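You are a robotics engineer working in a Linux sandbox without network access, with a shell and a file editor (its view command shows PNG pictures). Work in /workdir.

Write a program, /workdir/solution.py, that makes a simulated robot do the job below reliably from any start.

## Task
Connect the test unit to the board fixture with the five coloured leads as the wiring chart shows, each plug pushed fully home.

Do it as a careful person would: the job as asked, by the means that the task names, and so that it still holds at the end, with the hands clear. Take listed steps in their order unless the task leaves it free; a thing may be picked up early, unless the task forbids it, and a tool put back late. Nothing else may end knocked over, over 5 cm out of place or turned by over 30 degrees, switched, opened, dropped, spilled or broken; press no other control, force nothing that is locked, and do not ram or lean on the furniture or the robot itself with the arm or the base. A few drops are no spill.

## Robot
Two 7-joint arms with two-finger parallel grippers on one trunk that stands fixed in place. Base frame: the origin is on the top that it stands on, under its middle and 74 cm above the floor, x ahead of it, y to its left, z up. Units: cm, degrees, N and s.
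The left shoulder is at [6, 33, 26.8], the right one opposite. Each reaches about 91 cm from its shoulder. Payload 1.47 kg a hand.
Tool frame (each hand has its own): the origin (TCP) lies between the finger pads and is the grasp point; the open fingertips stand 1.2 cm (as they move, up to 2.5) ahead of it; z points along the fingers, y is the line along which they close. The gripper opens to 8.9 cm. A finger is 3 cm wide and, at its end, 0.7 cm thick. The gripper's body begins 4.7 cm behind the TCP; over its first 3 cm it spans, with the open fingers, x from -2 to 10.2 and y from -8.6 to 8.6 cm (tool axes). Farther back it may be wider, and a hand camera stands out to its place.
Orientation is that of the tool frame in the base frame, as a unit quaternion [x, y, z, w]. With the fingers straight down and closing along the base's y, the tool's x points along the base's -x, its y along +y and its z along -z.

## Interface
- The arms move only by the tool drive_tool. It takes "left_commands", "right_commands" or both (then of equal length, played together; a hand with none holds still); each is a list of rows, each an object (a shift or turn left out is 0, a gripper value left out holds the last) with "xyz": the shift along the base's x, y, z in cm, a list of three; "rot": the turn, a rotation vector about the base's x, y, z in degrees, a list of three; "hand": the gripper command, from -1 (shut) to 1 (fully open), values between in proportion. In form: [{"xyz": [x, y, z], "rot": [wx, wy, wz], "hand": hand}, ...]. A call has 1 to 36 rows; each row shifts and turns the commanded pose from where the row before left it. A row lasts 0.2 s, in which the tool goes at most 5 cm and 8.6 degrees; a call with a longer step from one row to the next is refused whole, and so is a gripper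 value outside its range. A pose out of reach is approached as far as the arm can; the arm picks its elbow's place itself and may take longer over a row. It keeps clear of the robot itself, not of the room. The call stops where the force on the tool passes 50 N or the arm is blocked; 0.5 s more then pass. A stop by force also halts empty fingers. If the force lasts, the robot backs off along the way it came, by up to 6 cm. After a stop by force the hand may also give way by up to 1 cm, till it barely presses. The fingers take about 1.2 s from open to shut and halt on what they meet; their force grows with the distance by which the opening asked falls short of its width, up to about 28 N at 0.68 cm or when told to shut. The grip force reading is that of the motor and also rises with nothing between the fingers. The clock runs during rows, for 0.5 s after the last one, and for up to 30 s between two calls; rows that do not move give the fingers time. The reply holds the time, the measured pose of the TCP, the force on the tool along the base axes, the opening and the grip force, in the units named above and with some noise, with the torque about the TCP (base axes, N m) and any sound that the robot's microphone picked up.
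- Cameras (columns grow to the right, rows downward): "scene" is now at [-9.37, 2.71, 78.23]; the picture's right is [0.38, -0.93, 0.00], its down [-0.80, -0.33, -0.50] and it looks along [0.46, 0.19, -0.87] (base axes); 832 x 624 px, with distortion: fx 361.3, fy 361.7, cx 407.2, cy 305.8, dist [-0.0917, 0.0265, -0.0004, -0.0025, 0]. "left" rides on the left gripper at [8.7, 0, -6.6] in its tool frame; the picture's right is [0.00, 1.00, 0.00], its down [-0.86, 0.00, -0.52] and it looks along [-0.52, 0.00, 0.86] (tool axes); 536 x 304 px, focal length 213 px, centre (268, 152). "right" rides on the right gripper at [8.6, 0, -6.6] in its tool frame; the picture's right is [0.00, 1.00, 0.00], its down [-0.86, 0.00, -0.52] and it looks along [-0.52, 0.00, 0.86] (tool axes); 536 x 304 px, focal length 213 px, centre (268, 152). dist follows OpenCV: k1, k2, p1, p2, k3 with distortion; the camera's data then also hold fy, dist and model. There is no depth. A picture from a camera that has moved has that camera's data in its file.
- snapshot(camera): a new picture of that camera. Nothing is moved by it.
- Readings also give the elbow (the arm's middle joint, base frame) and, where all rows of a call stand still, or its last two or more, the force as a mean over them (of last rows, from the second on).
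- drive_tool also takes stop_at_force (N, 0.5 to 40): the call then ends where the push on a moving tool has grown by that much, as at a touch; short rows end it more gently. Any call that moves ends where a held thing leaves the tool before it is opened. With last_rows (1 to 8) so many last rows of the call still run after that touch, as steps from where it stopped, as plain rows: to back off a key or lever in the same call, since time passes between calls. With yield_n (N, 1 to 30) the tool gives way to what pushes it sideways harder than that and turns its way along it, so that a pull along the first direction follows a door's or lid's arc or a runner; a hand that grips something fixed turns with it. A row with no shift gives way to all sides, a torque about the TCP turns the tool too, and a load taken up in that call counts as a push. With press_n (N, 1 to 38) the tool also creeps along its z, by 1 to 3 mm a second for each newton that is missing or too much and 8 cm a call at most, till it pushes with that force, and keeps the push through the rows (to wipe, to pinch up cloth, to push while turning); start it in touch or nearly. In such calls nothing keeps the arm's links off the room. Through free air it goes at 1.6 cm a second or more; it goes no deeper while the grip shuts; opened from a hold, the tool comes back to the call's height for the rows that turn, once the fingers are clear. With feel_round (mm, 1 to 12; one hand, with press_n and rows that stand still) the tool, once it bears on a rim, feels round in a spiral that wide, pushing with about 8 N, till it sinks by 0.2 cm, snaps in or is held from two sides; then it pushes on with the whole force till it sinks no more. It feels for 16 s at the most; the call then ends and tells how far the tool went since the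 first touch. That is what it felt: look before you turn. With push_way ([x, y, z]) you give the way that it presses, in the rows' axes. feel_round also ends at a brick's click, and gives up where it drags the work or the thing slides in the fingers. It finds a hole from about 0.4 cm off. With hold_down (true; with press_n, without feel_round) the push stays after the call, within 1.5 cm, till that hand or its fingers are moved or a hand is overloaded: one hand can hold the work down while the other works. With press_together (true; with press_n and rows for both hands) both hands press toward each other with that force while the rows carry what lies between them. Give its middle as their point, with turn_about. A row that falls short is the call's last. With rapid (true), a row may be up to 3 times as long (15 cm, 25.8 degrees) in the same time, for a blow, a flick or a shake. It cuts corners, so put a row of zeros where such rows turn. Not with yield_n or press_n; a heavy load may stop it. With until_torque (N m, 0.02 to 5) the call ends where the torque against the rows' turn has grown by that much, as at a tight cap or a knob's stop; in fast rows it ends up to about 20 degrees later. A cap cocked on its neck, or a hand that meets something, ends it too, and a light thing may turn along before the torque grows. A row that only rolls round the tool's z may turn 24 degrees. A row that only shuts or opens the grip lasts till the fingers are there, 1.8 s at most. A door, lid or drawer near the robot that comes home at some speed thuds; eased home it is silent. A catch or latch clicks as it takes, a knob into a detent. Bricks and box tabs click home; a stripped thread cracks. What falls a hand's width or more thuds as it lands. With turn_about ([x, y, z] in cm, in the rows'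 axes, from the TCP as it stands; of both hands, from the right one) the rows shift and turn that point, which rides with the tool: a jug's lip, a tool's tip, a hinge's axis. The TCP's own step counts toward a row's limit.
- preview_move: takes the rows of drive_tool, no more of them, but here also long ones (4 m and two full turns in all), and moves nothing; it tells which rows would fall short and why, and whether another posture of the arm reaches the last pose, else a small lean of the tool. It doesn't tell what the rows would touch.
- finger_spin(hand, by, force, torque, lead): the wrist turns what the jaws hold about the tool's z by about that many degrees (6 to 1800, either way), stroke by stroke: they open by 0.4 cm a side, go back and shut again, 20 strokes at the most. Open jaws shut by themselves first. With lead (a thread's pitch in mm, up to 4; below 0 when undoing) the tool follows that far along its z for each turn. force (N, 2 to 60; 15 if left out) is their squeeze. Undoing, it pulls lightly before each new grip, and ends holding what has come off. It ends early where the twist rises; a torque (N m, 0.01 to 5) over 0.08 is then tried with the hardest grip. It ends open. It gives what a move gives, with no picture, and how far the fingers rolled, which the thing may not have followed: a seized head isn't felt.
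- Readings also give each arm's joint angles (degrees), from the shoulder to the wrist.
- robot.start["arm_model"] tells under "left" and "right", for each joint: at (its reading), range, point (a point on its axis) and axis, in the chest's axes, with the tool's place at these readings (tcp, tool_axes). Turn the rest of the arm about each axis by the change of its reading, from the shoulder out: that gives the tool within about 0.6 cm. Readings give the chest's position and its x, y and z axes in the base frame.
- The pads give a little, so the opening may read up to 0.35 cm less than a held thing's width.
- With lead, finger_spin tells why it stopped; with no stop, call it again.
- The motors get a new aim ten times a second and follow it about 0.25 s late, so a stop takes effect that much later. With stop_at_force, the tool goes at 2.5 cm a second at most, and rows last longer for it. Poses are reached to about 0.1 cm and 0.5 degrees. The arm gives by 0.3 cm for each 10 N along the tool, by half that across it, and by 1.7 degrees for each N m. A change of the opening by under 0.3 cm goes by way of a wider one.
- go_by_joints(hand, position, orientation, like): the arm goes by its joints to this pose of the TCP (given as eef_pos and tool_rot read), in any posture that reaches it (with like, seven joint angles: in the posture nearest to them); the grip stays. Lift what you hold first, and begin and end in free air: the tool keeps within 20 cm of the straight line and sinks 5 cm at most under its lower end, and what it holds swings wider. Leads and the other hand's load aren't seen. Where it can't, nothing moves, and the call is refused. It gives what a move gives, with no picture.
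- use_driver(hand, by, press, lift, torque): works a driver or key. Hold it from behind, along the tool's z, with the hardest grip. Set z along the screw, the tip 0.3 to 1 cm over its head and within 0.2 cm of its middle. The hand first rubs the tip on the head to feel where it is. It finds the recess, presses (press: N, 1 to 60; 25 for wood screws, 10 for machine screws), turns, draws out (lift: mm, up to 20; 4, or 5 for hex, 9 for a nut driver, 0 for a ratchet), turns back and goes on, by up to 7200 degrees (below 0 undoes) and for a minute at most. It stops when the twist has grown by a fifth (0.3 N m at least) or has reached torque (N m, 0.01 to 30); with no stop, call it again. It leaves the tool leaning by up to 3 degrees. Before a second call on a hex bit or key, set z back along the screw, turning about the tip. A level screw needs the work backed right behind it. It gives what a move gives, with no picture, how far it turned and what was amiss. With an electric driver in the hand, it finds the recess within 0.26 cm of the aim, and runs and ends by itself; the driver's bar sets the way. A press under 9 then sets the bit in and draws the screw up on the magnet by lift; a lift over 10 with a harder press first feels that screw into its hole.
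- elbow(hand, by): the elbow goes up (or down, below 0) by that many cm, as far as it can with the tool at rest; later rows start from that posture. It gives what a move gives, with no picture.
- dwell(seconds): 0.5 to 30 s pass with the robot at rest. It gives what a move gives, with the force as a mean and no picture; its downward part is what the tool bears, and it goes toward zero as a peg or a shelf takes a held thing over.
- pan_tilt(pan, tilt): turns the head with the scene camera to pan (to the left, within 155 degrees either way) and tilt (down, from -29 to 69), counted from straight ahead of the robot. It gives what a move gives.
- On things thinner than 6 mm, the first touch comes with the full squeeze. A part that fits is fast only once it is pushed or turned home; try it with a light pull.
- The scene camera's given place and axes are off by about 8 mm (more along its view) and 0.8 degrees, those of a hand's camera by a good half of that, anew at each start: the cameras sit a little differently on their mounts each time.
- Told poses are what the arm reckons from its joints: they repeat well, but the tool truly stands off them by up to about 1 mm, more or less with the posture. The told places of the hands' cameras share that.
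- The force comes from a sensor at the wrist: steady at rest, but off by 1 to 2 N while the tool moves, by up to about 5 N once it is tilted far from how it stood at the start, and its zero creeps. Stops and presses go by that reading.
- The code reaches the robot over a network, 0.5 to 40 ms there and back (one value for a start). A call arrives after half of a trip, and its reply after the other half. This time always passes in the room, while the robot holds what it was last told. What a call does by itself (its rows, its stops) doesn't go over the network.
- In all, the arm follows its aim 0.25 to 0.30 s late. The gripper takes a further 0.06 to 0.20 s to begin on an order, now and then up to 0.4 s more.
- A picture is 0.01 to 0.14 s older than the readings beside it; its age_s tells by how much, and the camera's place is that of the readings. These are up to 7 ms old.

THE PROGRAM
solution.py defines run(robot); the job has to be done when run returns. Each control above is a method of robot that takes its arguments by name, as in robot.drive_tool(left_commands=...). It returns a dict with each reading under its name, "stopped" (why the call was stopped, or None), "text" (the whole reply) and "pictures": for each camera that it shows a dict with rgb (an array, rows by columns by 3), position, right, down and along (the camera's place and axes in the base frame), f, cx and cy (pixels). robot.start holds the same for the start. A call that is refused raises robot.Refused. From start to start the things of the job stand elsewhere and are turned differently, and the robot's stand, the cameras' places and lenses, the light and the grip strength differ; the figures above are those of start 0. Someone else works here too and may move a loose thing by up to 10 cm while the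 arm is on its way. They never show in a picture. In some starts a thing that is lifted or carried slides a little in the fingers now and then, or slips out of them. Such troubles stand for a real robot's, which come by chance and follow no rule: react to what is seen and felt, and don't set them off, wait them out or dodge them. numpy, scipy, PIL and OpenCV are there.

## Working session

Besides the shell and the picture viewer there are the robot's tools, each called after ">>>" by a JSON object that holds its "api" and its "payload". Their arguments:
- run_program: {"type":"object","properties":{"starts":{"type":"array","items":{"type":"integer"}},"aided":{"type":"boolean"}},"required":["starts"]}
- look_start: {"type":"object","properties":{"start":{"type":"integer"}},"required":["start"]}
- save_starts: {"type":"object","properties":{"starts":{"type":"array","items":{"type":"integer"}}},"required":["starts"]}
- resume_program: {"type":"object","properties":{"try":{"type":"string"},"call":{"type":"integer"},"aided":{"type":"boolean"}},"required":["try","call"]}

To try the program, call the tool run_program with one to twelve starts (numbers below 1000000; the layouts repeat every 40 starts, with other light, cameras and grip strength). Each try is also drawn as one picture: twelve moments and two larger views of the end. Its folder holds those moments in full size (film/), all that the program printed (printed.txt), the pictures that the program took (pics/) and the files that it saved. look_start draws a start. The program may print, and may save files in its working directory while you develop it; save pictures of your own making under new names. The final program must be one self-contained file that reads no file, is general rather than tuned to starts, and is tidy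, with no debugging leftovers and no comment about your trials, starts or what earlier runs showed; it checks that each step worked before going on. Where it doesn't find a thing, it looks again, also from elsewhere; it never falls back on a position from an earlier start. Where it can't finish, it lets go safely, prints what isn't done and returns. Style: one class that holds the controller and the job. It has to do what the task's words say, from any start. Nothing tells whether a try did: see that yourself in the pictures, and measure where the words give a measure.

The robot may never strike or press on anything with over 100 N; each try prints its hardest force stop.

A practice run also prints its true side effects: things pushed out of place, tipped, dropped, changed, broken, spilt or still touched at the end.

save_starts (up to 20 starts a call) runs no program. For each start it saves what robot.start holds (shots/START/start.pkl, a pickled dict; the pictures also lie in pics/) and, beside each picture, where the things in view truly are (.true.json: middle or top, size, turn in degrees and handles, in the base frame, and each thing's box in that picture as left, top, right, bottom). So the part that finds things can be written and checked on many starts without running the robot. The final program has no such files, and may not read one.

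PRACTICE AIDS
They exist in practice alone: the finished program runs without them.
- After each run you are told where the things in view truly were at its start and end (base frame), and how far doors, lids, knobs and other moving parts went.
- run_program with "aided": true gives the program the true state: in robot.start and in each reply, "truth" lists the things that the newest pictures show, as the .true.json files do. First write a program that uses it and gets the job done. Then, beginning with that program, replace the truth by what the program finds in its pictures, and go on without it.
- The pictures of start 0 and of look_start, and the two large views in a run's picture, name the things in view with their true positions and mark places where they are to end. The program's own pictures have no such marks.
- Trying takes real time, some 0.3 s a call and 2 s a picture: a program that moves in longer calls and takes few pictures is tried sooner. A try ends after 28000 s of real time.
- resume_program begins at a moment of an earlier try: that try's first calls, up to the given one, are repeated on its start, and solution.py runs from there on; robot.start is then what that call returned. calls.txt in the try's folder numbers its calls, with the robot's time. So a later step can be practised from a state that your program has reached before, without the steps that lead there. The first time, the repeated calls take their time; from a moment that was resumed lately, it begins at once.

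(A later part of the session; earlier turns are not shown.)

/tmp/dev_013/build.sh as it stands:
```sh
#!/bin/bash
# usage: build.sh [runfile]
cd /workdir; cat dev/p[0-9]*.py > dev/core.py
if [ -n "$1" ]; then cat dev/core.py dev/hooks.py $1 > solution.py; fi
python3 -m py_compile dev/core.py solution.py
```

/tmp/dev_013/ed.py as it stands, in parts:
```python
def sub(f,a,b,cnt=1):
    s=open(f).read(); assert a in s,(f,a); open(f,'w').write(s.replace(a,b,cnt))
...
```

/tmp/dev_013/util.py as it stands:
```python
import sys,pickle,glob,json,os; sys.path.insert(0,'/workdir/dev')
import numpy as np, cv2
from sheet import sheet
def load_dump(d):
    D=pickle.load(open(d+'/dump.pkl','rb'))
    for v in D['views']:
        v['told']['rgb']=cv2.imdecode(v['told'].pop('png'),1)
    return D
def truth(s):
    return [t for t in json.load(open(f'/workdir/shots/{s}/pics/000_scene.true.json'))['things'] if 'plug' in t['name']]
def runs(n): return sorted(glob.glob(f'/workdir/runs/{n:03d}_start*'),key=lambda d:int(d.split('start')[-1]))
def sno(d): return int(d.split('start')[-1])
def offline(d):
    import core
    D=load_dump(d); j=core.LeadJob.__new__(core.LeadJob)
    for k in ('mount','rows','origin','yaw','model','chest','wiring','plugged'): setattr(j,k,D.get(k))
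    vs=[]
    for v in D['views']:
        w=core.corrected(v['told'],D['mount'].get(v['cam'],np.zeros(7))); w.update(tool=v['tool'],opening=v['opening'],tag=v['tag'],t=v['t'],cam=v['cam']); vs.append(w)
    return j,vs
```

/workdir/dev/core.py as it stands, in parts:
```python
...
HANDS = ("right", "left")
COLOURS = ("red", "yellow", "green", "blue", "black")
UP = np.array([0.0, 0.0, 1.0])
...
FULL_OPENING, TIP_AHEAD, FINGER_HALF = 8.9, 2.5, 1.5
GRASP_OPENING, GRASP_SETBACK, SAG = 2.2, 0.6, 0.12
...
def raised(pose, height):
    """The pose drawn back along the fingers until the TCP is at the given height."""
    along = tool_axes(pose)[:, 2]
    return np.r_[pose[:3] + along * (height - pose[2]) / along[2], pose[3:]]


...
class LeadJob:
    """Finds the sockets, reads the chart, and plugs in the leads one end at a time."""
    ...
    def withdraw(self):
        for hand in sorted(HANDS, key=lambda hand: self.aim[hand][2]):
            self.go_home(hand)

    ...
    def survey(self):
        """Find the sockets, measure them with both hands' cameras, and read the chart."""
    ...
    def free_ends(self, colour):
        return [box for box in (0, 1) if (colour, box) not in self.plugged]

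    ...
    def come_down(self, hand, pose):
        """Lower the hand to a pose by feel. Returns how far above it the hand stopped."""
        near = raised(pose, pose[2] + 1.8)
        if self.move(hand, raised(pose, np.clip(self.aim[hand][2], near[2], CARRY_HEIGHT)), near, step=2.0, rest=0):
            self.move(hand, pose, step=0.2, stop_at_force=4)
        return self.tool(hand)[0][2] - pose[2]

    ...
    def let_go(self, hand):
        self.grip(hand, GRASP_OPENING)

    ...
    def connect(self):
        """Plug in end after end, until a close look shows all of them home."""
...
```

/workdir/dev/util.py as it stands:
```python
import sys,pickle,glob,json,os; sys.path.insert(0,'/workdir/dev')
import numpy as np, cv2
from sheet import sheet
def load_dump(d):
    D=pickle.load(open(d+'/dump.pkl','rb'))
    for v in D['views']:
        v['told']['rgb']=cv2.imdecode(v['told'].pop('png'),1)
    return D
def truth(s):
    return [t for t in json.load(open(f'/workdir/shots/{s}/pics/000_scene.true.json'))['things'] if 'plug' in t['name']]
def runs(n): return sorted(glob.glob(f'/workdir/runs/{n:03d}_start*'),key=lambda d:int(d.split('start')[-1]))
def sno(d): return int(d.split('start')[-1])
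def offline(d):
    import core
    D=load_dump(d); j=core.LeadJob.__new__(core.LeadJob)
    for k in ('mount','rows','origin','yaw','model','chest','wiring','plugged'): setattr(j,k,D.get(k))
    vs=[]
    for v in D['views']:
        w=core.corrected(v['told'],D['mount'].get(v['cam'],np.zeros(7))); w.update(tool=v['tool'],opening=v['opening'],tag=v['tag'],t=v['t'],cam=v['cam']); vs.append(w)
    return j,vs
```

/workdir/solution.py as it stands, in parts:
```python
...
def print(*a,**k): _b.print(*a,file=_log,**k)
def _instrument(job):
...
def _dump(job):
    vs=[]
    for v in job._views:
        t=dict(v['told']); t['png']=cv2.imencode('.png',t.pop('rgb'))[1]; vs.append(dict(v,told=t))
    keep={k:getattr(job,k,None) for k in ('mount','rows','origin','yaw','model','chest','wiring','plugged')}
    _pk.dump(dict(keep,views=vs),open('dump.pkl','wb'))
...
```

>>> {"api": "run_program", "payload": {"starts": [1,2,5,8,9,6,10,13,15,16,17,18]}}

```text
start 1: the program ran to its end; ended at 81 s after 50 calls; force stops 0; side effects: none; picture: runs/014_start1/film.png
truly, at the start (base frame, cm): yellow test lead middle [47.6, 9.2, 0.3]; yellow plug middle [29.4, -5.0, 0.7], turned 71.0 degrees; yellow plug middle [65.0, 24.9, 0.7], turned 61.0 degrees; red test lead middle [40.6, 6.3, 0.4]; red plug middle [20.6, -7.2, 0.7], turned -10.0 degrees; red plug middle [60.6, 19.7, 0.7], turned 77.0 degrees; green test lead middle [42.8, 34.4, 0.3]; green plug middle [25.6, 17.5, 0.7], turned 14.0 degrees; green plug middle [60.6, 50.7, 0.7], turned -16.0 degrees; black test lead middle [35.7, 21.8, 0.3]; black plug middle [15.0, 9.2, 0.7], turned -9.0 degrees; black plug middle [55.7, 35.2, 0.7], turned 55.0 degrees; blue test lead middle [42.9, 29.3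, 0.5]; blue plug middle [27.4, 11.5, 0.7], turned -85.0 degrees; blue plug middle [54.4, 50.3, 0.7], turned 50.0 degrees; wiring chart middle [50.4, 79.0, 13.3], turned 32.0 degrees
truly, at the end (base frame, cm): yellow test lead middle [47.6, 9.2, 0.3]; yellow plug middle [29.4, -5.0, 0.7], turned 71.0 degrees; yellow plug middle [65.0, 24.9, 0.7], turned 61.0 degrees; red test lead middle [40.6, 6.3, 0.4]; red plug middle [20.6, -7.2, 0.7], turned -10.0 degrees; red plug middle [60.6, 19.7, 0.7], turned 77.0 degrees; green test lead middle [53.1, 36.2, 0.3]; green plug middle [32.7, 23.6, 0.7], turned 12.0 degrees; green plug middle [68.0, 53.6, 0.7], turned 73.0 degrees; black test lead middle [35.6, 21.8, 0.3]; black plug middle [15.0, 9.2, 0.7], turned 10.0 degrees; black plug middle [55.7, 35.2, 0.7], turned 124.0 degrees; blue test lead middle [42.7, 29.6, 0.4]; blue plug middle [27.4, 11.5, 0.7], turned -49.0 degrees; blue plug middle [54.4, 50.5, 0.7], turned 130.0 degrees

start 2: the program ran to its end; ended at 81 s after 49 calls; force stops 0; side effects: none; picture: runs/014_start2/film.png
truly, at the start (base frame, cm): yellow test lead middle [44.8, 26.6, 0.3]; yellow plug middle [24.0, 14.2, 0.7], turned 30.0 degrees; yellow plug middle [65.5, 39.2, 0.7], turned -45.0 degrees; red test lead middle [34.6, 6.1, 0.4]; red plug middle [18.7, -11.8, 0.7], turned -9.0 degrees; red plug middle [53.0, 21.7, 0.7], turned -178.0 degrees; green test lead middle [38.7, 9.3, 0.3]; green plug middle [24.6, -10.3, 0.7], turned 70.0 degrees; green plug middle [53.2, 28.7, 0.7], turned 65.0 degrees; black test lead middle [33.3, 11.9, 0.3]; black plug middle [18.1, -7.0, 0.7], turned -73.0 degrees; black plug middle [47.8, 31.3, 0.7], turned 55.0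 degrees; blue test lead middle [33.8, 23.4, 0.3]; blue plug middle [18.4, 4.8, 0.7], turned 1.0 degrees; blue plug middle [49.2, 42.1, 0.7], turned 58.0 degrees; wiring chart middle [40.9, 74.2, 13.3], turned 34.0 degrees
truly, at the end (base frame, cm): yellow test lead middle [45.9, 21.8, 0.5]; yellow plug middle [27.3, 12.3, 1.0], turned -30.0 degrees; yellow plug middle [62.9, 37.9, 0.7], turned 178.0 degrees; red test lead middle [34.6, 6.1, 0.4]; red plug middle [18.7, -11.8, 0.7], turned -9.0 degrees; red plug middle [53.0, 21.7, 0.7], turned -178.0 degrees; green test lead middle [38.7, 9.3, 0.3]; green plug middle [24.6, -10.3, 0.7], turned 77.0 degrees; green plug middle [53.2, 28.7, 0.7], turned 88.0 degrees; black test lead middle [34.9, 10.4, 0.3]; black plug middle [18.1, -7.0, 0.7], turned -148.0 degrees; black plug middle [49.6, 29.3, 0.7], turned 62.0 degrees; blue test lead middle [34.8, 22.7, 0.3]; blue plug middle [18.8, 4.9, 0.7], turned 114.0 degrees; blue plug middle [49.2, 42.1, 0.7], turned -139.0 degrees

start 5: the program ran to its end; ended at 158 s after 86 calls; force stops 0; side effects: none; picture: runs/014_start5/film.png
truly, at the start (base frame, cm): yellow test lead middle [46.7, 7.7, 0.3]; yellow plug middle [30.3, -10.0, 0.7], turned 90.0 degrees; yellow plug middle [63.1, 25.5, 0.7], turned 31.0 degrees; red test lead middle [39.9, 6.9, 0.3]; red plug middle [22.8, -10.2, 0.7], turned 40.0 degrees; red plug middle [57.1, 23.9, 0.7], turned 5.0 degrees; green test lead middle [39.7, 17.2, 0.3]; green plug middle [24.0, -1.2, 0.7], turned 37.0 degrees; green plug middle [55.4, 35.6, 0.7], turned 48.0 degrees; black test lead middle [22.7, 7.3, 0.4]; black plug middle [9.6, -13.0, 0.7], turned 167.0 degrees; black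 plug middle [34.8, 28.3, 0.7], turned 63.0 degrees; blue test lead middle [31.1, 21.6, 0.3]; blue plug middle [13.6, 4.9, 0.7], turned 11.0 degrees; blue plug middle [48.4, 38.5, 0.7], turned 10.0 degrees
truly, at the end (base frame, cm): yellow test lead middle [46.7, 7.7, 0.3]; yellow plug middle [30.3, -10.0, 0.7], turned 90.0 degrees; yellow plug middle [63.1, 25.5, 0.7], turned 31.0 degrees; red test lead middle [39.9, 6.9, 0.3]; red plug middle [22.8, -10.2, 0.7], turned 40.0 degrees; red plug middle [57.1, 23.9, 0.7], turned 5.0 degrees; green test lead middle [39.7, 17.2, 0.3]; green plug middle [24.0, -1.2, 0.7], turned 15.0 degrees; green plug middle [55.4, 35.6, 0.7], turned 51.0 degrees; black test lead middle [24.7, -1.9, 0.3]; black plug middle [6.4, -16.7, 0.7], turned -71.0 degrees; black plug middle [33.5, 18.0, 0.7], turned 100.0 degrees; blue test lead middle [37.3, 12.9, 0.4]; blue plug middle [15.4, 5.2, 0.7], turned -100.0 degrees; blue plug middle [55.8, 28.0, 0.7], turned 81.0 degrees

start 8: the program ran to its end; ended at 82 s after 51 calls; force stops 0; side effects: none; picture: runs/014_start8/film.png
truly, at the start (base frame, cm): yellow test lead middle [54.4, 15.0, 0.3]; yellow plug middle [36.7, -1.5, 0.7], turned 86.0 degrees; yellow plug middle [72.1, 31.5, 0.7], turned 26.0 degrees; red test lead middle [41.7, 8.5, 0.3]; red plug middle [26.4, -10.3, 0.7], turned 46.0 degrees; red plug middle [57.1, 27.2, 0.7], turned 11.0 degrees; green test lead middle [49.7, 25.2, 0.3]; green plug middle [32.7, 8.0, 0.7], turned 33.0 degrees; green plug middle [66.7, 42.4, 0.7], turned 44.0 degrees; black test lead middle [33.6, 15.4, 0.4]; black plug middle [22.0, -5.8, 0.7], turned 1.0 degrees; black plug middle [44.2, 37.1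, 0.7], turned 62.0 degrees; blue test lead middle [41.0, 30.0, 0.3]; blue plug middle [25.1, 11.9, 0.7], turned 25.0 degrees; blue plug middle [57.9, 47.2, 0.7], turned 26.0 degrees; wiring chart middle [48.6, 77.9, 13.3], turned 37.0 degrees
truly, at the end (base frame, cm): yellow test lead middle [54.4, 15.0, 0.3]; yellow plug middle [36.7, -1.5, 0.7], turned 86.0 degrees; yellow plug middle [72.1, 31.5, 0.7], turned 26.0 degrees; red test lead middle [41.7, 8.5, 0.3]; red plug middle [26.4, -10.3, 0.7], turned 45.0 degrees; red plug middle [57.1, 27.2, 0.7], turned 7.0 degrees; green test lead middle [49.7, 25.2, 0.3]; green plug middle [32.7, 8.0, 0.7], turned 27.0 degrees; green plug middle [66.7, 42.4, 0.7], turned 47.0 degrees; black test lead middle [36.2, 6.4, 0.4]; black plug middle [18.2, -9.2, 0.7], turned -2.0 degrees; black plug middle [47.7, 26.7, 0.7], turned 77.0 degrees; blue test lead middle [41.6, 29.5, 0.3]; blue plug middle [25.1, 11.9, 0.7], turned 13.0 degrees; blue plug middle [57.9, 47.2, 0.7], turned 65.0 degrees

start 9: the program ran to its end; ended at 86 s after 55 calls; force stops 0; side effects: none; picture: runs/014_start9/film.png
truly, at the start (base frame, cm): yellow test lead middle [45.4, 23.0, 0.3]; yellow plug middle [28.2, 6.0, 0.7], turned 90.0 degrees; yellow plug middle [62.6, 40.1, 0.7], turned 24.0 degrees; red test lead middle [33.2, 3.8, 0.3]; red plug middle [15.0, -12.0, 0.7], turned -37.0 degrees; red plug middle [51.6, 19.6, 0.7], turned 41.0 degrees; green test lead middle [42.7, 9.3, 0.3]; green plug middle [29.3, -10.9, 0.7], turned 37.0 degrees; green plug middle [56.2, 29.4, 0.7], turned 137.0 degrees; black test lead middle [33.0, 17.7, 0.4]; black plug middle [19.5, -2.3, 0.7], turned 59.0 degrees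; black plug middle [45.7, 38.3, 0.7], turned 67.0 degrees; blue test lead middle [33.9, 21.6, 0.3]; blue plug middle [16.4, 4.8, 0.7], turned -10.0 degrees; blue plug middle [51.4, 38.3, 0.7], turned 25.0 degrees; wiring chart middle [36.5, 62.0, 13.3], turned 33.0 degrees
truly, at the end (base frame, cm): yellow test lead middle [45.4, 23.0, 0.3]; yellow plug middle [28.2, 6.0, 0.7], turned 93.0 degrees; yellow plug middle [62.6, 40.1, 0.7], turned -15.0 degrees; red test lead middle [33.2, 3.8, 0.3]; red plug middle [15.0, -12.0, 0.7], turned -37.0 degrees; red plug middle [51.6, 19.6, 0.7], turned 41.0 degrees; green test lead middle [42.7, 9.3, 0.3]; green plug middle [29.3, -10.9, 0.7], turned 37.0 degrees; green plug middle [56.2, 29.4, 0.7], turned 137.0 degrees; black test lead middle [37.5, 15.1, 0.4]; black plug middle [20.8, -1.7, 0.7], turned -21.0 degrees; black plug middle [45.9, 36.4, 0.7], turned 94.0 degrees; blue test lead middle [33.9, 21.6, 0.3]; blue plug middle [16.4, 4.8, 0.7], turned -49.0 degrees; blue plug middle [51.4, 38.3, 0.7], turned -142.0 degrees; wiring chart middle [36.5, 62.0, 13.3], turned 33.0 degrees

start 6: the program ran to its end; ended at 45 s after 33 calls; force stops 0; side effects: none; picture: runs/014_start6/film.png
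truly, at the start (base frame, cm): yellow test lead middle [47.7, 13.6, 0.3]; yellow plug middle [31.3, -4.3, 0.7], turned 48.0 degrees; yellow plug middle [64.0, 31.4, 0.7], turned 38.0 degrees; red test lead middle [32.4, -2.5, 0.3]; red plug middle [12.7, -16.5, 0.7], turned 36.0 degrees; red plug middle [52.3, 11.4, 0.7], turned 9.0 degrees; green test lead middle [40.8, 30.2, 0.3]; green plug middle [27.2, 10.6, 0.7], turned 67.0 degrees; green plug middle [57.0, 48.0, 0.7], turned -155.0 degrees; black test lead middle [32.3, 10.3, 0.3]; black plug middle [15.3, -6.8, 0.7], turned 26.0 degrees; black plug middle [49.4, 27.5, 0.7], turned 51.0 degrees; blue test lead middle [35.5, 22.2, 0.3]; blue plug middle [16.8, 6.8, 0.7], turned 37.0 degrees; blue plug middle [54.2, 37.5, 0.7], turned 44.0 degrees; wiring chart middle [42.0, 67.2, 13.3], turned 31.0 degrees
truly, at the end (base frame, cm): yellow test lead middle [47.7, 13.6, 0.3]; yellow plug middle [31.3, -4.3, 0.7], turned 48.0 degrees; yellow plug middle [64.0, 31.4, 0.7], turned 38.0 degrees; red test lead middle [32.4, -2.5, 0.3]; red plug middle [12.7, -16.5, 0.7], turned 36.0 degrees; red plug middle [52.3, 11.4, 0.7], turned 9.0 degrees; green test lead middle [40.8, 30.2, 0.3]; green plug middle [27.2, 10.6, 0.7], turned 67.0 degrees; green plug middle [57.0, 48.0, 0.7], turned -155.0 degrees; black test lead middle [32.3, 10.3, 0.3]; black plug middle [15.3, -6.8, 0.7], turned 26.0 degrees; black plug middle [49.4, 27.5, 0.7], turned 51.0 degrees; blue test lead middle [35.5, 22.2, 0.3]; blue plug middle [16.8, 6.8, 0.7], turned 37.0 degrees; blue plug middle [54.2, 37.5, 0.7], turned 44.0 degrees

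start 10: the program ran to its end; ended at 43 s after 33 calls; force stops 0; side effects: none; picture: runs/014_start10/film.png
truly, at the start (base frame, cm): yellow test lead middle [36.0, -4.6, 0.3]; yellow plug middle [19.6, -22.4, 0.7], turned 90.0 degrees; yellow plug middle [52.3, 13.3, 0.7], turned 31.0 degrees; red test lead middle [28.4, -3.2, 0.3]; red plug middle [11.7, -20.7, 0.7], turned 41.0 degrees; red plug middle [45.1, 14.3, 0.7], turned 6.0 degrees; green test lead middle [35.3, 11.2, 0.3]; green plug middle [18.3, -6.1, 0.7], turned 33.0 degrees; green plug middle [52.2, 28.5, 0.7], turned 44.0 degrees; black test lead middle [21.4, 3.6, 0.3]; black plug middle [2.2, -11.1, 0.7], turned 19.0 degrees; black plug middle [40.5, 18.4, 0.7], turned 43.0 degrees; blue test lead middle [27.2, 12.2, 0.3]; blue plug middle [9.3, -4.1, 0.7], turned 15.0 degrees; blue plug middle [45.1, 28.5, 0.7], turned 45.0 degrees; wiring chart middle [43.4, 64.0, 13.3], turned 31.0 degrees
truly, at the end (base frame, cm): yellow test lead middle [36.0, -4.6, 0.3]; yellow plug middle [19.6, -22.4, 0.7], turned 90.0 degrees; yellow plug middle [52.3, 13.3, 0.7], turned 31.0 degrees; red test lead middle [28.4, -3.2, 0.3]; red plug middle [11.7, -20.7, 0.7], turned 41.0 degrees; red plug middle [45.1, 14.3, 0.7], turned 6.0 degrees; green test lead middle [35.3, 11.2, 0.3]; green plug middle [18.3, -6.1, 0.7], turned 33.0 degrees; green plug middle [52.2, 28.5, 0.7], turned 44.0 degrees; black test lead middle [21.4, 3.6, 0.3]; black plug middle [2.2, -11.1, 0.7], turned 19.0 degrees; black plug middle [40.5, 18.4, 0.7], turned 43.0 degrees; blue test lead middle [27.2, 12.2, 0.3]; blue plug middle [9.3, -4.1, 0.7], turned 15.0 degrees; blue plug middle [45.1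, 28.5, 0.7], turned 45.0 degrees

start 13: the program ran to its end; ended at 44 s after 33 calls; force stops 0; side effects: none; picture: runs/014_start13/film.png
truly, at the start (base frame, cm): yellow test lead middle [52.8, 16.2, 0.3]; yellow plug middle [37.1, -2.2, 0.7], turned 90.0 degrees; yellow plug middle [68.4, 34.7, 0.7], turned -11.0 degrees; red test lead middle [41.3, 4.6, 0.4]; red plug middle [23.3, -11.3, 0.7], turned -5.0 degrees; red plug middle [60.5, 19.1, 0.7], turned 77.0 degrees; green test lead middle [42.8, 12.8, 0.3]; green plug middle [24.5, -3.1, 0.7], turned 31.0 degrees; green plug middle [61.0, 28.7, 0.7], turned 40.0 degrees; black test lead middle [29.6, 13.3, 0.3]; black plug middle [10.3, -1.3, 0.7], turned 88.0 degrees; black plug middle [49.5, 27.1, 0.7], turned 35.0 degrees; blue test lead middle [42.0, 19.8, 0.3]; blue plug middle [25.4, 2.1, 0.7], turned -132.0 degrees; blue plug middle [58.8, 37.1, 0.7], turned 140.0 degrees; wiring chart middle [47.6, 74.7, 13.3], turned 34.0 degrees
truly, at the end (base frame, cm): yellow test lead middle [52.8, 16.2, 0.3]; yellow plug middle [37.1, -2.2, 0.7], turned 90.0 degrees; yellow plug middle [68.4, 34.7, 0.7], turned -11.0 degrees; red test lead middle [41.3, 4.6, 0.4]; red plug middle [23.3, -11.3, 0.7], turned -5.0 degrees; red plug middle [60.5, 19.1, 0.7], turned 77.0 degrees; green test lead middle [42.8, 12.8, 0.3]; green plug middle [24.5, -3.1, 0.7], turned 31.0 degrees; green plug middle [61.0, 28.7, 0.7], turned 40.0 degrees; black test lead middle [29.6, 13.3, 0.3]; black plug middle [10.3, -1.3, 0.7], turned 88.0 degrees; black plug middle [49.5, 27.1, 0.7], turned 35.0 degrees; blue test lead middle [42.0, 19.8, 0.3]; blue plug middle [25.4, 2.1, 0.7], turned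 -132.0 degrees; blue plug middle [58.8, 37.1, 0.7], turned 140.0 degrees

start 15: the program ran to its end; ended at 45 s after 33 calls; force stops 0; side effects: none; picture: runs/014_start15/film.png
truly, at the start (base frame, cm): yellow test lead middle [44.1, 6.2, 0.3]; yellow plug middle [25.5, -9.3, 0.7], turned 83.0 degrees; yellow plug middle [62.6, 21.7, 0.7], turned 23.0 degrees; red test lead middle [35.3, 6.7, 0.3]; red plug middle [16.3, -8.3, 0.7], turned 33.0 degrees; red plug middle [54.3, 21.7, 0.7], turned -2.0 degrees; green test lead middle [42.0, 24.3, 0.3]; green plug middle [21.9, 11.0, 0.7], turned -109.0 degrees; green plug middle [61.7, 38.3, 0.7], turned 23.0 degrees; black test lead middle [26.8, 11.6, 0.3]; black plug middle [8.4, -4.0, 0.7], turned -7.0 degrees; black plug middle [44.2, 28.4, 0.7], turned 50.0 degrees; blue test lead middle [34.4, 21.5, 0.5]; blue plug middle [16.8, 4.9, 0.9], turned -42.0 degrees; blue plug middle [52.4, 37.3, 0.7], turned 104.0 degrees; wiring chart middle [40.6, 72.0, 13.3], turned 21.0 degrees
truly, at the end (base frame, cm): yellow test lead middle [44.1, 6.2, 0.3]; yellow plug middle [25.5, -9.3, 0.7], turned 83.0 degrees; yellow plug middle [62.6, 21.7, 0.7], turned 23.0 degrees; red test lead middle [35.3, 6.7, 0.3]; red plug middle [16.3, -8.3, 0.7], turned 33.0 degrees; red plug middle [54.3, 21.7, 0.7], turned -2.0 degrees; green test lead middle [42.0, 24.3, 0.3]; green plug middle [21.9, 11.0, 0.7], turned -109.0 degrees; green plug middle [61.7, 38.3, 0.7], turned 23.0 degrees; black test lead middle [26.8, 11.6, 0.3]; black plug middle [8.4, -4.0, 0.7], turned -7.0 degrees; black plug middle [44.2, 28.4, 0.7], turned 50.0 degrees; blue test lead middle [34.4, 21.5, 0.5]; blue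 plug middle [16.8, 4.9, 0.9], turned -42.0 degrees; blue plug middle [52.4, 37.3, 0.7], turned 104.0 degrees

start 16: the program ran to its end; ended at 46 s after 33 calls; force stops 0; side effects: none; picture: runs/014_start16/film.png
truly, at the start (base frame, cm): yellow test lead middle [55.4, 18.7, 0.3]; yellow plug middle [37.9, 3.1, 0.7], turned 77.0 degrees; yellow plug middle [71.0, 37.0, 0.7], turned 83.0 degrees; red test lead middle [46.7, 15.6, 0.4]; red plug middle [30.4, -2.1, 0.7], turned 168.0 degrees; red plug middle [64.4, 31.8, 0.7], turned 26.0 degrees; green test lead middle [43.0, 12.3, 0.3]; green plug middle [23.6, -2.2, 0.7], turned 179.0 degrees; green plug middle [63.6, 24.9, 0.7], turned 25.0 degrees; black test lead middle [32.2, 17.1, 0.3]; black plug middle [13.5, 1.7, 0.7], turned 21.0 degrees; black plug middle [50.8, 32.5, 0.7], turned 45.0 degrees; blue test lead middle [28.9, 21.4, 0.3]; blue plug middle [10.3, 5.9, 0.7], turned 12.0 degrees; blue plug middle [47.4, 37.0, 0.7], turned 43.0 degrees; wiring chart middle [48.7, 78.1, 13.3], turned 38.0 degrees
truly, at the end (base frame, cm): yellow test lead middle [55.4, 18.7, 0.3]; yellow plug middle [37.9, 3.1, 0.7], turned 77.0 degrees; yellow plug middle [71.0, 37.0, 0.7], turned 83.0 degrees; red test lead middle [46.7, 15.6, 0.4]; red plug middle [30.4, -2.1, 0.7], turned 168.0 degrees; red plug middle [64.4, 31.8, 0.7], turned 26.0 degrees; green test lead middle [43.0, 12.3, 0.3]; green plug middle [23.6, -2.2, 0.7], turned 179.0 degrees; green plug middle [63.6, 24.9, 0.7], turned 25.0 degrees; black test lead middle [32.2, 17.1, 0.3]; black plug middle [13.5, 1.7, 0.7], turned 21.0 degrees; black plug middle [50.8, 32.5, 0.7], turned 45.0 degrees; blue test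 lead middle [28.9, 21.4, 0.3]; blue plug middle [10.3, 5.9, 0.7], turned 12.0 degrees; blue plug middle [47.4, 37.0, 0.7], turned 43.0 degrees

start 17: the program ran to its end; ended at 45 s after 33 calls; force stops 0; side effects: none; picture: runs/014_start17/film.png
truly, at the start (base frame, cm): yellow test lead middle [47.6, 17.8, 0.3]; yellow plug middle [34.3, -1.6, 0.7], turned 95.0 degrees; yellow plug middle [59.9, 38.1, 0.7], turned 15.0 degrees; red test lead middle [34.2, 7.0, 0.3]; red plug middle [16.0, -8.9, 0.7], turned -73.0 degrees; red plug middle [53.6, 21.3, 0.7], turned 32.0 degrees; green test lead middle [35.8, 15.5, 0.6]; green plug middle [24.5, -4.5, 0.7], turned 77.0 degrees; green plug middle [55.4, 27.7, 0.7], turned 16.0 degrees; black test lead middle [36.0, 21.0, 0.3]; black plug middle [23.0, 1.5, 0.7], turned -112.0 degrees; black plug middle [47.3, 41.8, 0.7], turned 94.0 degrees; blue test lead middle [35.0, 22.2, 0.4]; blue plug middle [16.9, 6.1, 0.7], turned 22.0 degrees; blue plug middle [53.2, 38.1, 0.7], turned 154.0 degrees; wiring chart middle [43.0, 72.2, 13.3], turned 31.0 degrees
truly, at the end (base frame, cm): yellow test lead middle [47.6, 17.8, 0.3]; yellow plug middle [34.3, -1.6, 0.7], turned 95.0 degrees; yellow plug middle [59.9, 38.1, 0.7], turned 15.0 degrees; red test lead middle [34.2, 7.0, 0.3]; red plug middle [16.0, -8.9, 0.7], turned -73.0 degrees; red plug middle [53.6, 21.3, 0.7], turned 32.0 degrees; green test lead middle [35.8, 15.5, 0.6]; green plug middle [24.5, -4.5, 0.7], turned 77.0 degrees; green plug middle [55.4, 27.7, 0.7], turned 16.0 degrees; black test lead middle [36.0, 21.0, 0.3]; black plug middle [23.0, 1.5, 0.7], turned -112.0 degrees; black plug middle [47.3, 41.8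, 0.7], turned 94.0 degrees; blue test lead middle [35.0, 22.2, 0.4]; blue plug middle [16.9, 6.1, 0.7], turned 22.0 degrees; blue plug middle [53.2, 38.1, 0.7], turned 154.0 degrees

start 18: the program ran to its end; ended at 44 s after 34 calls; force stops 0; side effects: none; picture: runs/014_start18/film.png
truly, at the start (base frame, cm): yellow test lead middle [50.9, 10.3, 0.3]; yellow plug middle [34.2, -7.2, 0.7], turned 89.0 degrees; yellow plug middle [67.6, 27.8, 0.7], turned 30.0 degrees; red test lead middle [44.5, 12.8, 0.3]; red plug middle [29.1, -5.9, 0.7], turned 45.0 degrees; red plug middle [59.9, 31.4, 0.7], turned 10.0 degrees; green test lead middle [43.0, 19.1, 0.3]; green plug middle [26.0, 1.8, 0.7], turned 33.0 degrees; green plug middle [60.0, 36.2, 0.7], turned 44.0 degrees; black test lead middle [32.3, 20.2, 0.3]; black plug middle [12.4, 6.5, 0.7], turned 16.0 degrees; black plug middle [52.2, 34.0, 0.7], turned 40.0 degrees; blue test lead middle [45.7, 26.5, 0.3]; blue plug middle [26.8, 11.5, 0.7], turned 11.0 degrees; blue plug middle [64.6, 41.7, 0.7], turned 41.0 degrees
truly, at the end (base frame, cm): yellow test lead middle [50.9, 10.3, 0.3]; yellow plug middle [34.2, -7.2, 0.7], turned 89.0 degrees; yellow plug middle [67.6, 27.8, 0.7], turned 30.0 degrees; red test lead middle [44.5, 12.8, 0.3]; red plug middle [29.1, -5.9, 0.7], turned 45.0 degrees; red plug middle [59.9, 31.4, 0.7], turned 10.0 degrees; green test lead middle [43.0, 19.1, 0.3]; green plug middle [26.0, 1.8, 0.7], turned 33.0 degrees; green plug middle [60.0, 36.2, 0.7], turned 44.0 degrees; black test lead middle [32.3, 20.2, 0.3]; black plug middle [12.4, 6.5, 0.7], turned 16.0 degrees; black plug middle [52.2, 34.0, 0.7], turned 40.0 degrees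; blue test lead middle [45.7, 26.5, 0.3]; blue plug middle [26.8, 11.5, 0.7], turned 11.0 degrees; blue plug middle [64.6, 41.7, 0.7], turned 41.0 degrees
```

```bash
cd /workdir/dev && python3 sl.py 14 1 2 5 8 9 15 16 17| grep -v ^chart; python3 mp.py 14:1:0,1 14:2:0,1 14:5:1,2,3,4 14:8:0,1 14:9:0,1
```

```text
== 1 
51 PULL green 0 [-14.3 2.3] left [25.7 3.4] [33.5 9.6] stuck [] 10
END 0 81.3
== 2 
51 PULL yellow 0 [-7.7 3.5] left [5.4 7.5] [2.8 16.1] stuck [] 10
END 0 80.5
== 5 
50 PULL black 1 [9.3 0.8] left [-8.7 6.6] [-13.6 17.6] stuck [('blue', [-21.7, 2.6])] 10
89 H blue1 [26.2 3.5] L (0, 0, 13) put down at [22.6 15.2 3.] stuck [('blue', [-22.0, 2.5])] 10
129 PULL blue 0 [-22. 2.5] left [5.1 6.7] [3.8 15.6] stuck [] 10
END 0 157.6
== 8 
52 PULL black 1 [12.2 1.3] left [-1.2 6.6] [-5.4 17.9] stuck [] 10
END 0 81.9
== 9 
57 PULL black 1 [24.1 1.7] left [2.6 8.] [4.3 13.7] stuck [] 10
END 0 86.0
== 15 
END 0 44.9
== 16 
END 0 45.4
== 17 
END 0 44.4Traceback (most recent call last):
  File "/workdir/dev/mp.py", line 30, in <module>
    ims.append(topmap(j,S[k])); labs.append(f"{r}/{s} t{S[k][0]['t']:.0f}")
                        ~^^^
IndexError: list index out of range
```

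View /workdir/view/a.png

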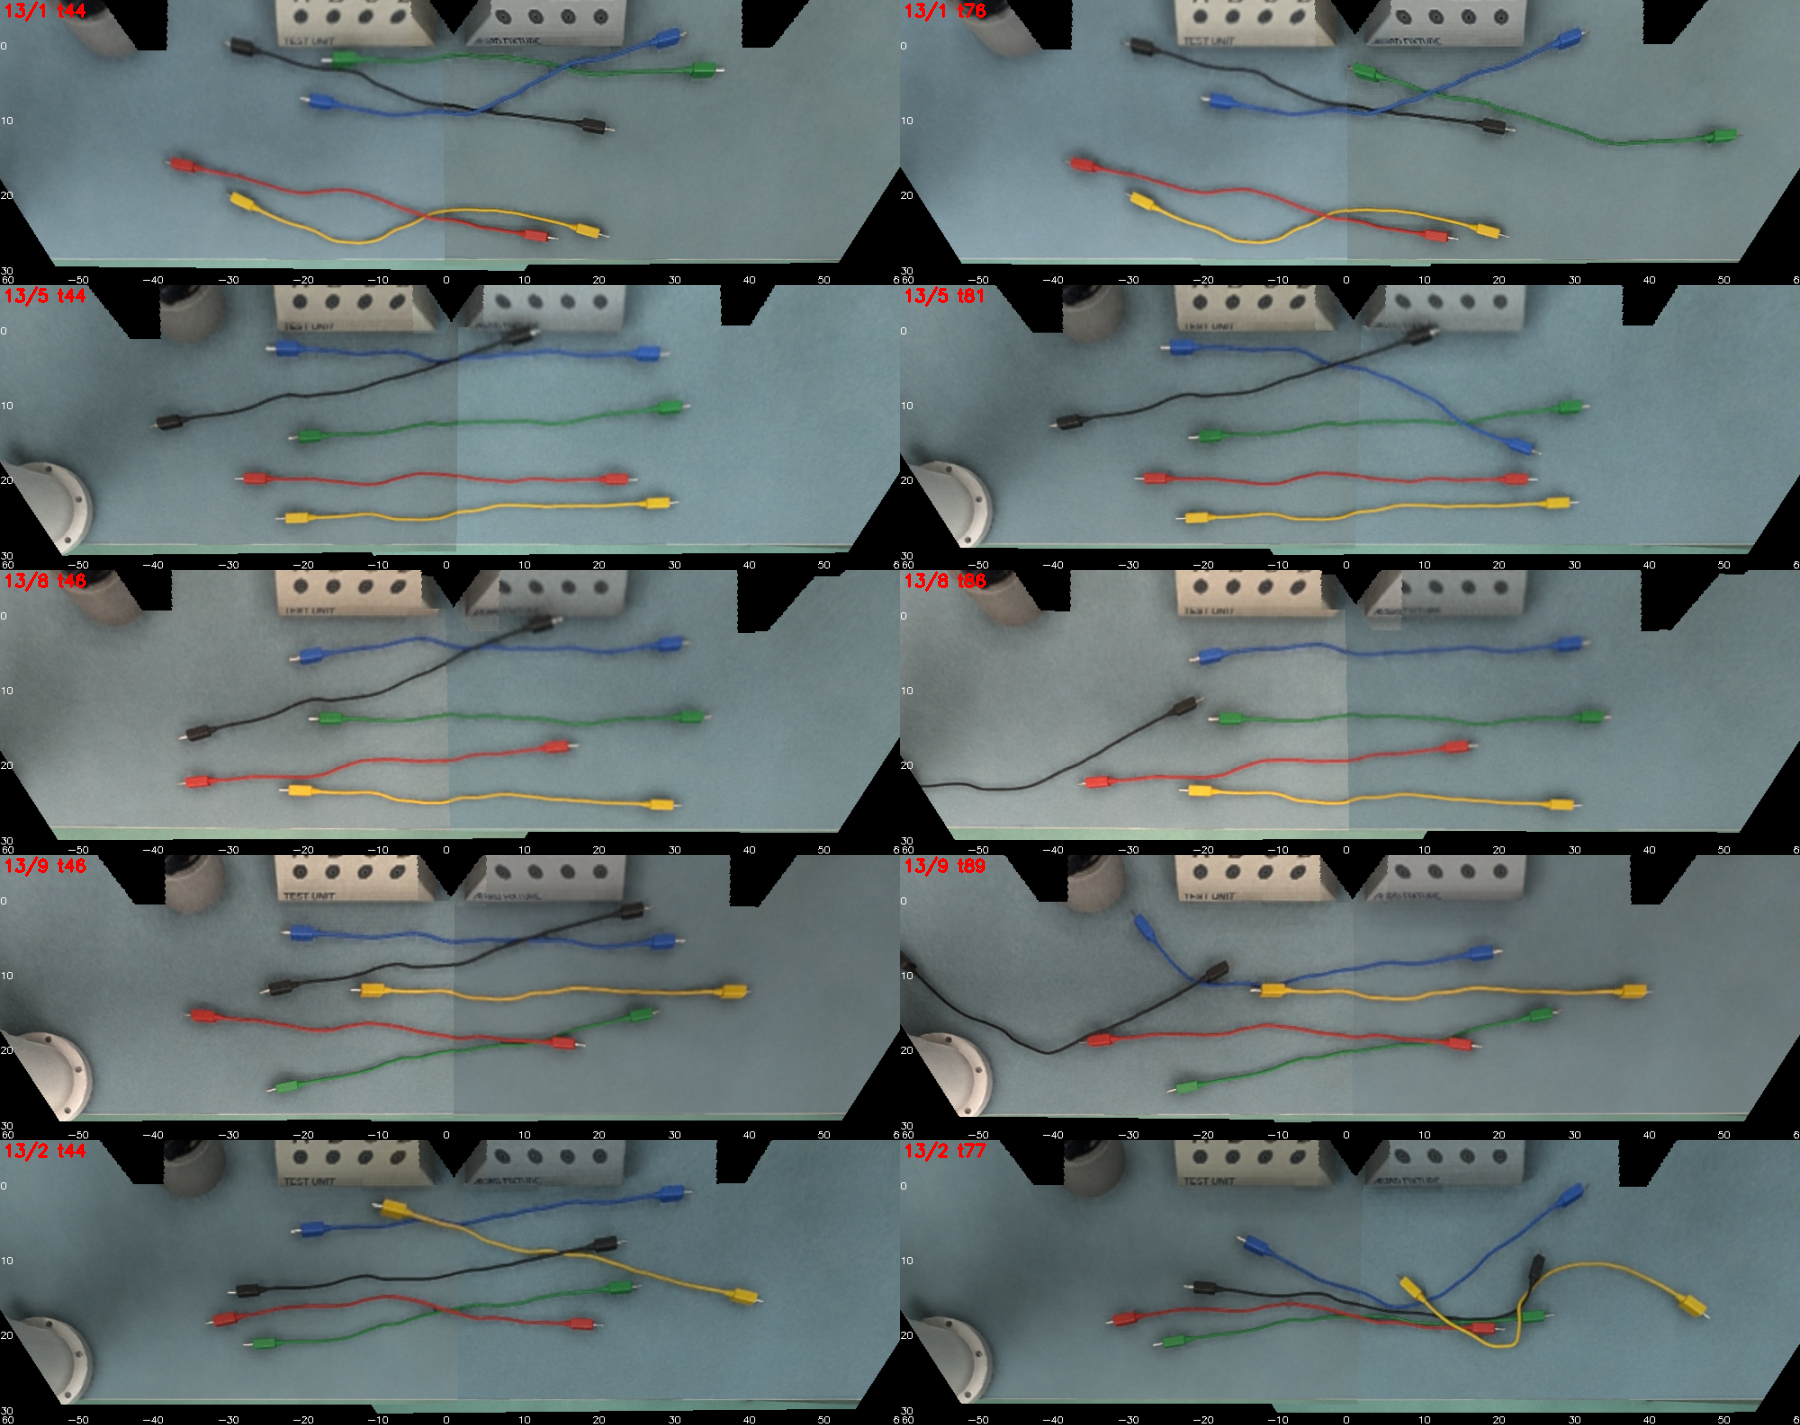

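```bash
cd /workdir/dev && python3 mp.py 14:1:1 14:2:1 14:5:1,2,3 14:8:1 14:9:1 14:15:0
```

```text
(no output)
```

View /workdir/view/a.png

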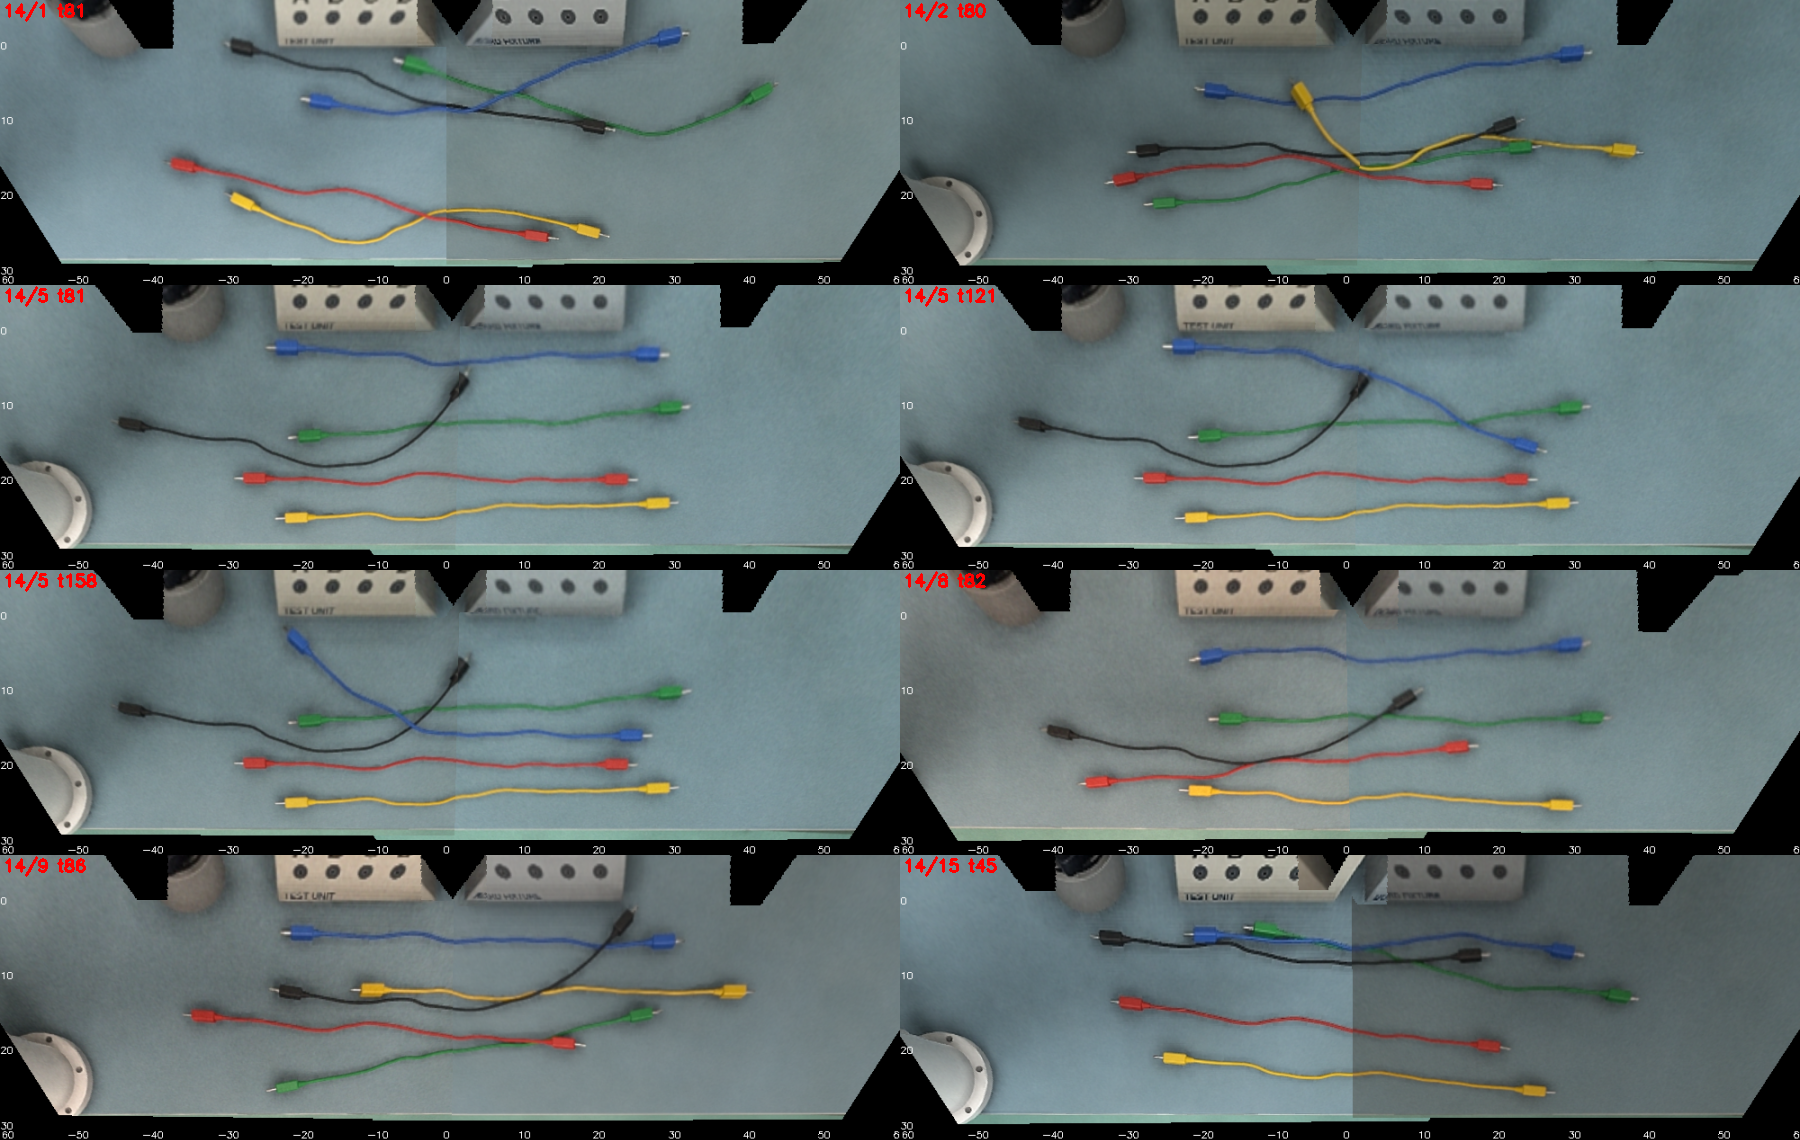

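```bash
cd /workdir/dev && cat >> p8_act.py <<'EOF'

    def stand_clear(self):
        """Set down whatever a hand still holds, and take both hands up and away."""
        for hand in HANDS:
            if self.state[hand + "_opening"] < GRASP_OPENING - 0.4:
                self.come_down(hand, raised(self.aim[hand], TIP_AHEAD + 0.3))
                self.let_go(hand)
        if self.rows:
            self.withdraw()

    def run(self):
        try:
            self.survey()
            self.connect()
        except Exception as trouble:
            print(_tb.format_exc())  # DEV
            print("Stopped:", trouble)
        self.stand_clear()
        undone = [f"the {colour} lead to the {BOXES[box]}" for colour in COLOURS for box in self.free_ends(colour)]
        print("Not connected: " + ", ".join(undone) if undone else "All five leads are connected as the chart shows.")
EOF
python3 - <<'EOF'
from ed import *
sub('p1_base.py','''COLOURS = (''','''BOXES = ("test unit", "board fixture")
COLOURS = (''')
EOF
cat > run_dev.py <<'EOF'
def run(robot):
    job=LeadJob(robot); _instrument(job)
    try:
        job.run()
        print('END',len(job.plugged),job.state['t'])
    except Exception:
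        print(_tb.format_exc())
    finally:
        _dump(job)
EOF
cat > final.sh <<'EOF'
#!/bin/bash
cd /workdir; cat dev/p[0-9]*.py > dev/core.py
grep -v '# DEV$' dev/core.py > solution.py
printf '\n\ndef run(robot):\n    LeadJob(robot).run()\n' >> solution.py
python3 -m py_compile solution.py; grep -n "print(" solution.py; wc -l solution.py
EOF
chmod +x final.sh; ./final.sh; ./build.sh dev/run_dev.py
```

```text
1413:            print("Stopped:", trouble)
1416:        print("Not connected: " + ", ".join(undone) if undone else "All five leads are connected as the chart shows.")
1420 solution.py
```

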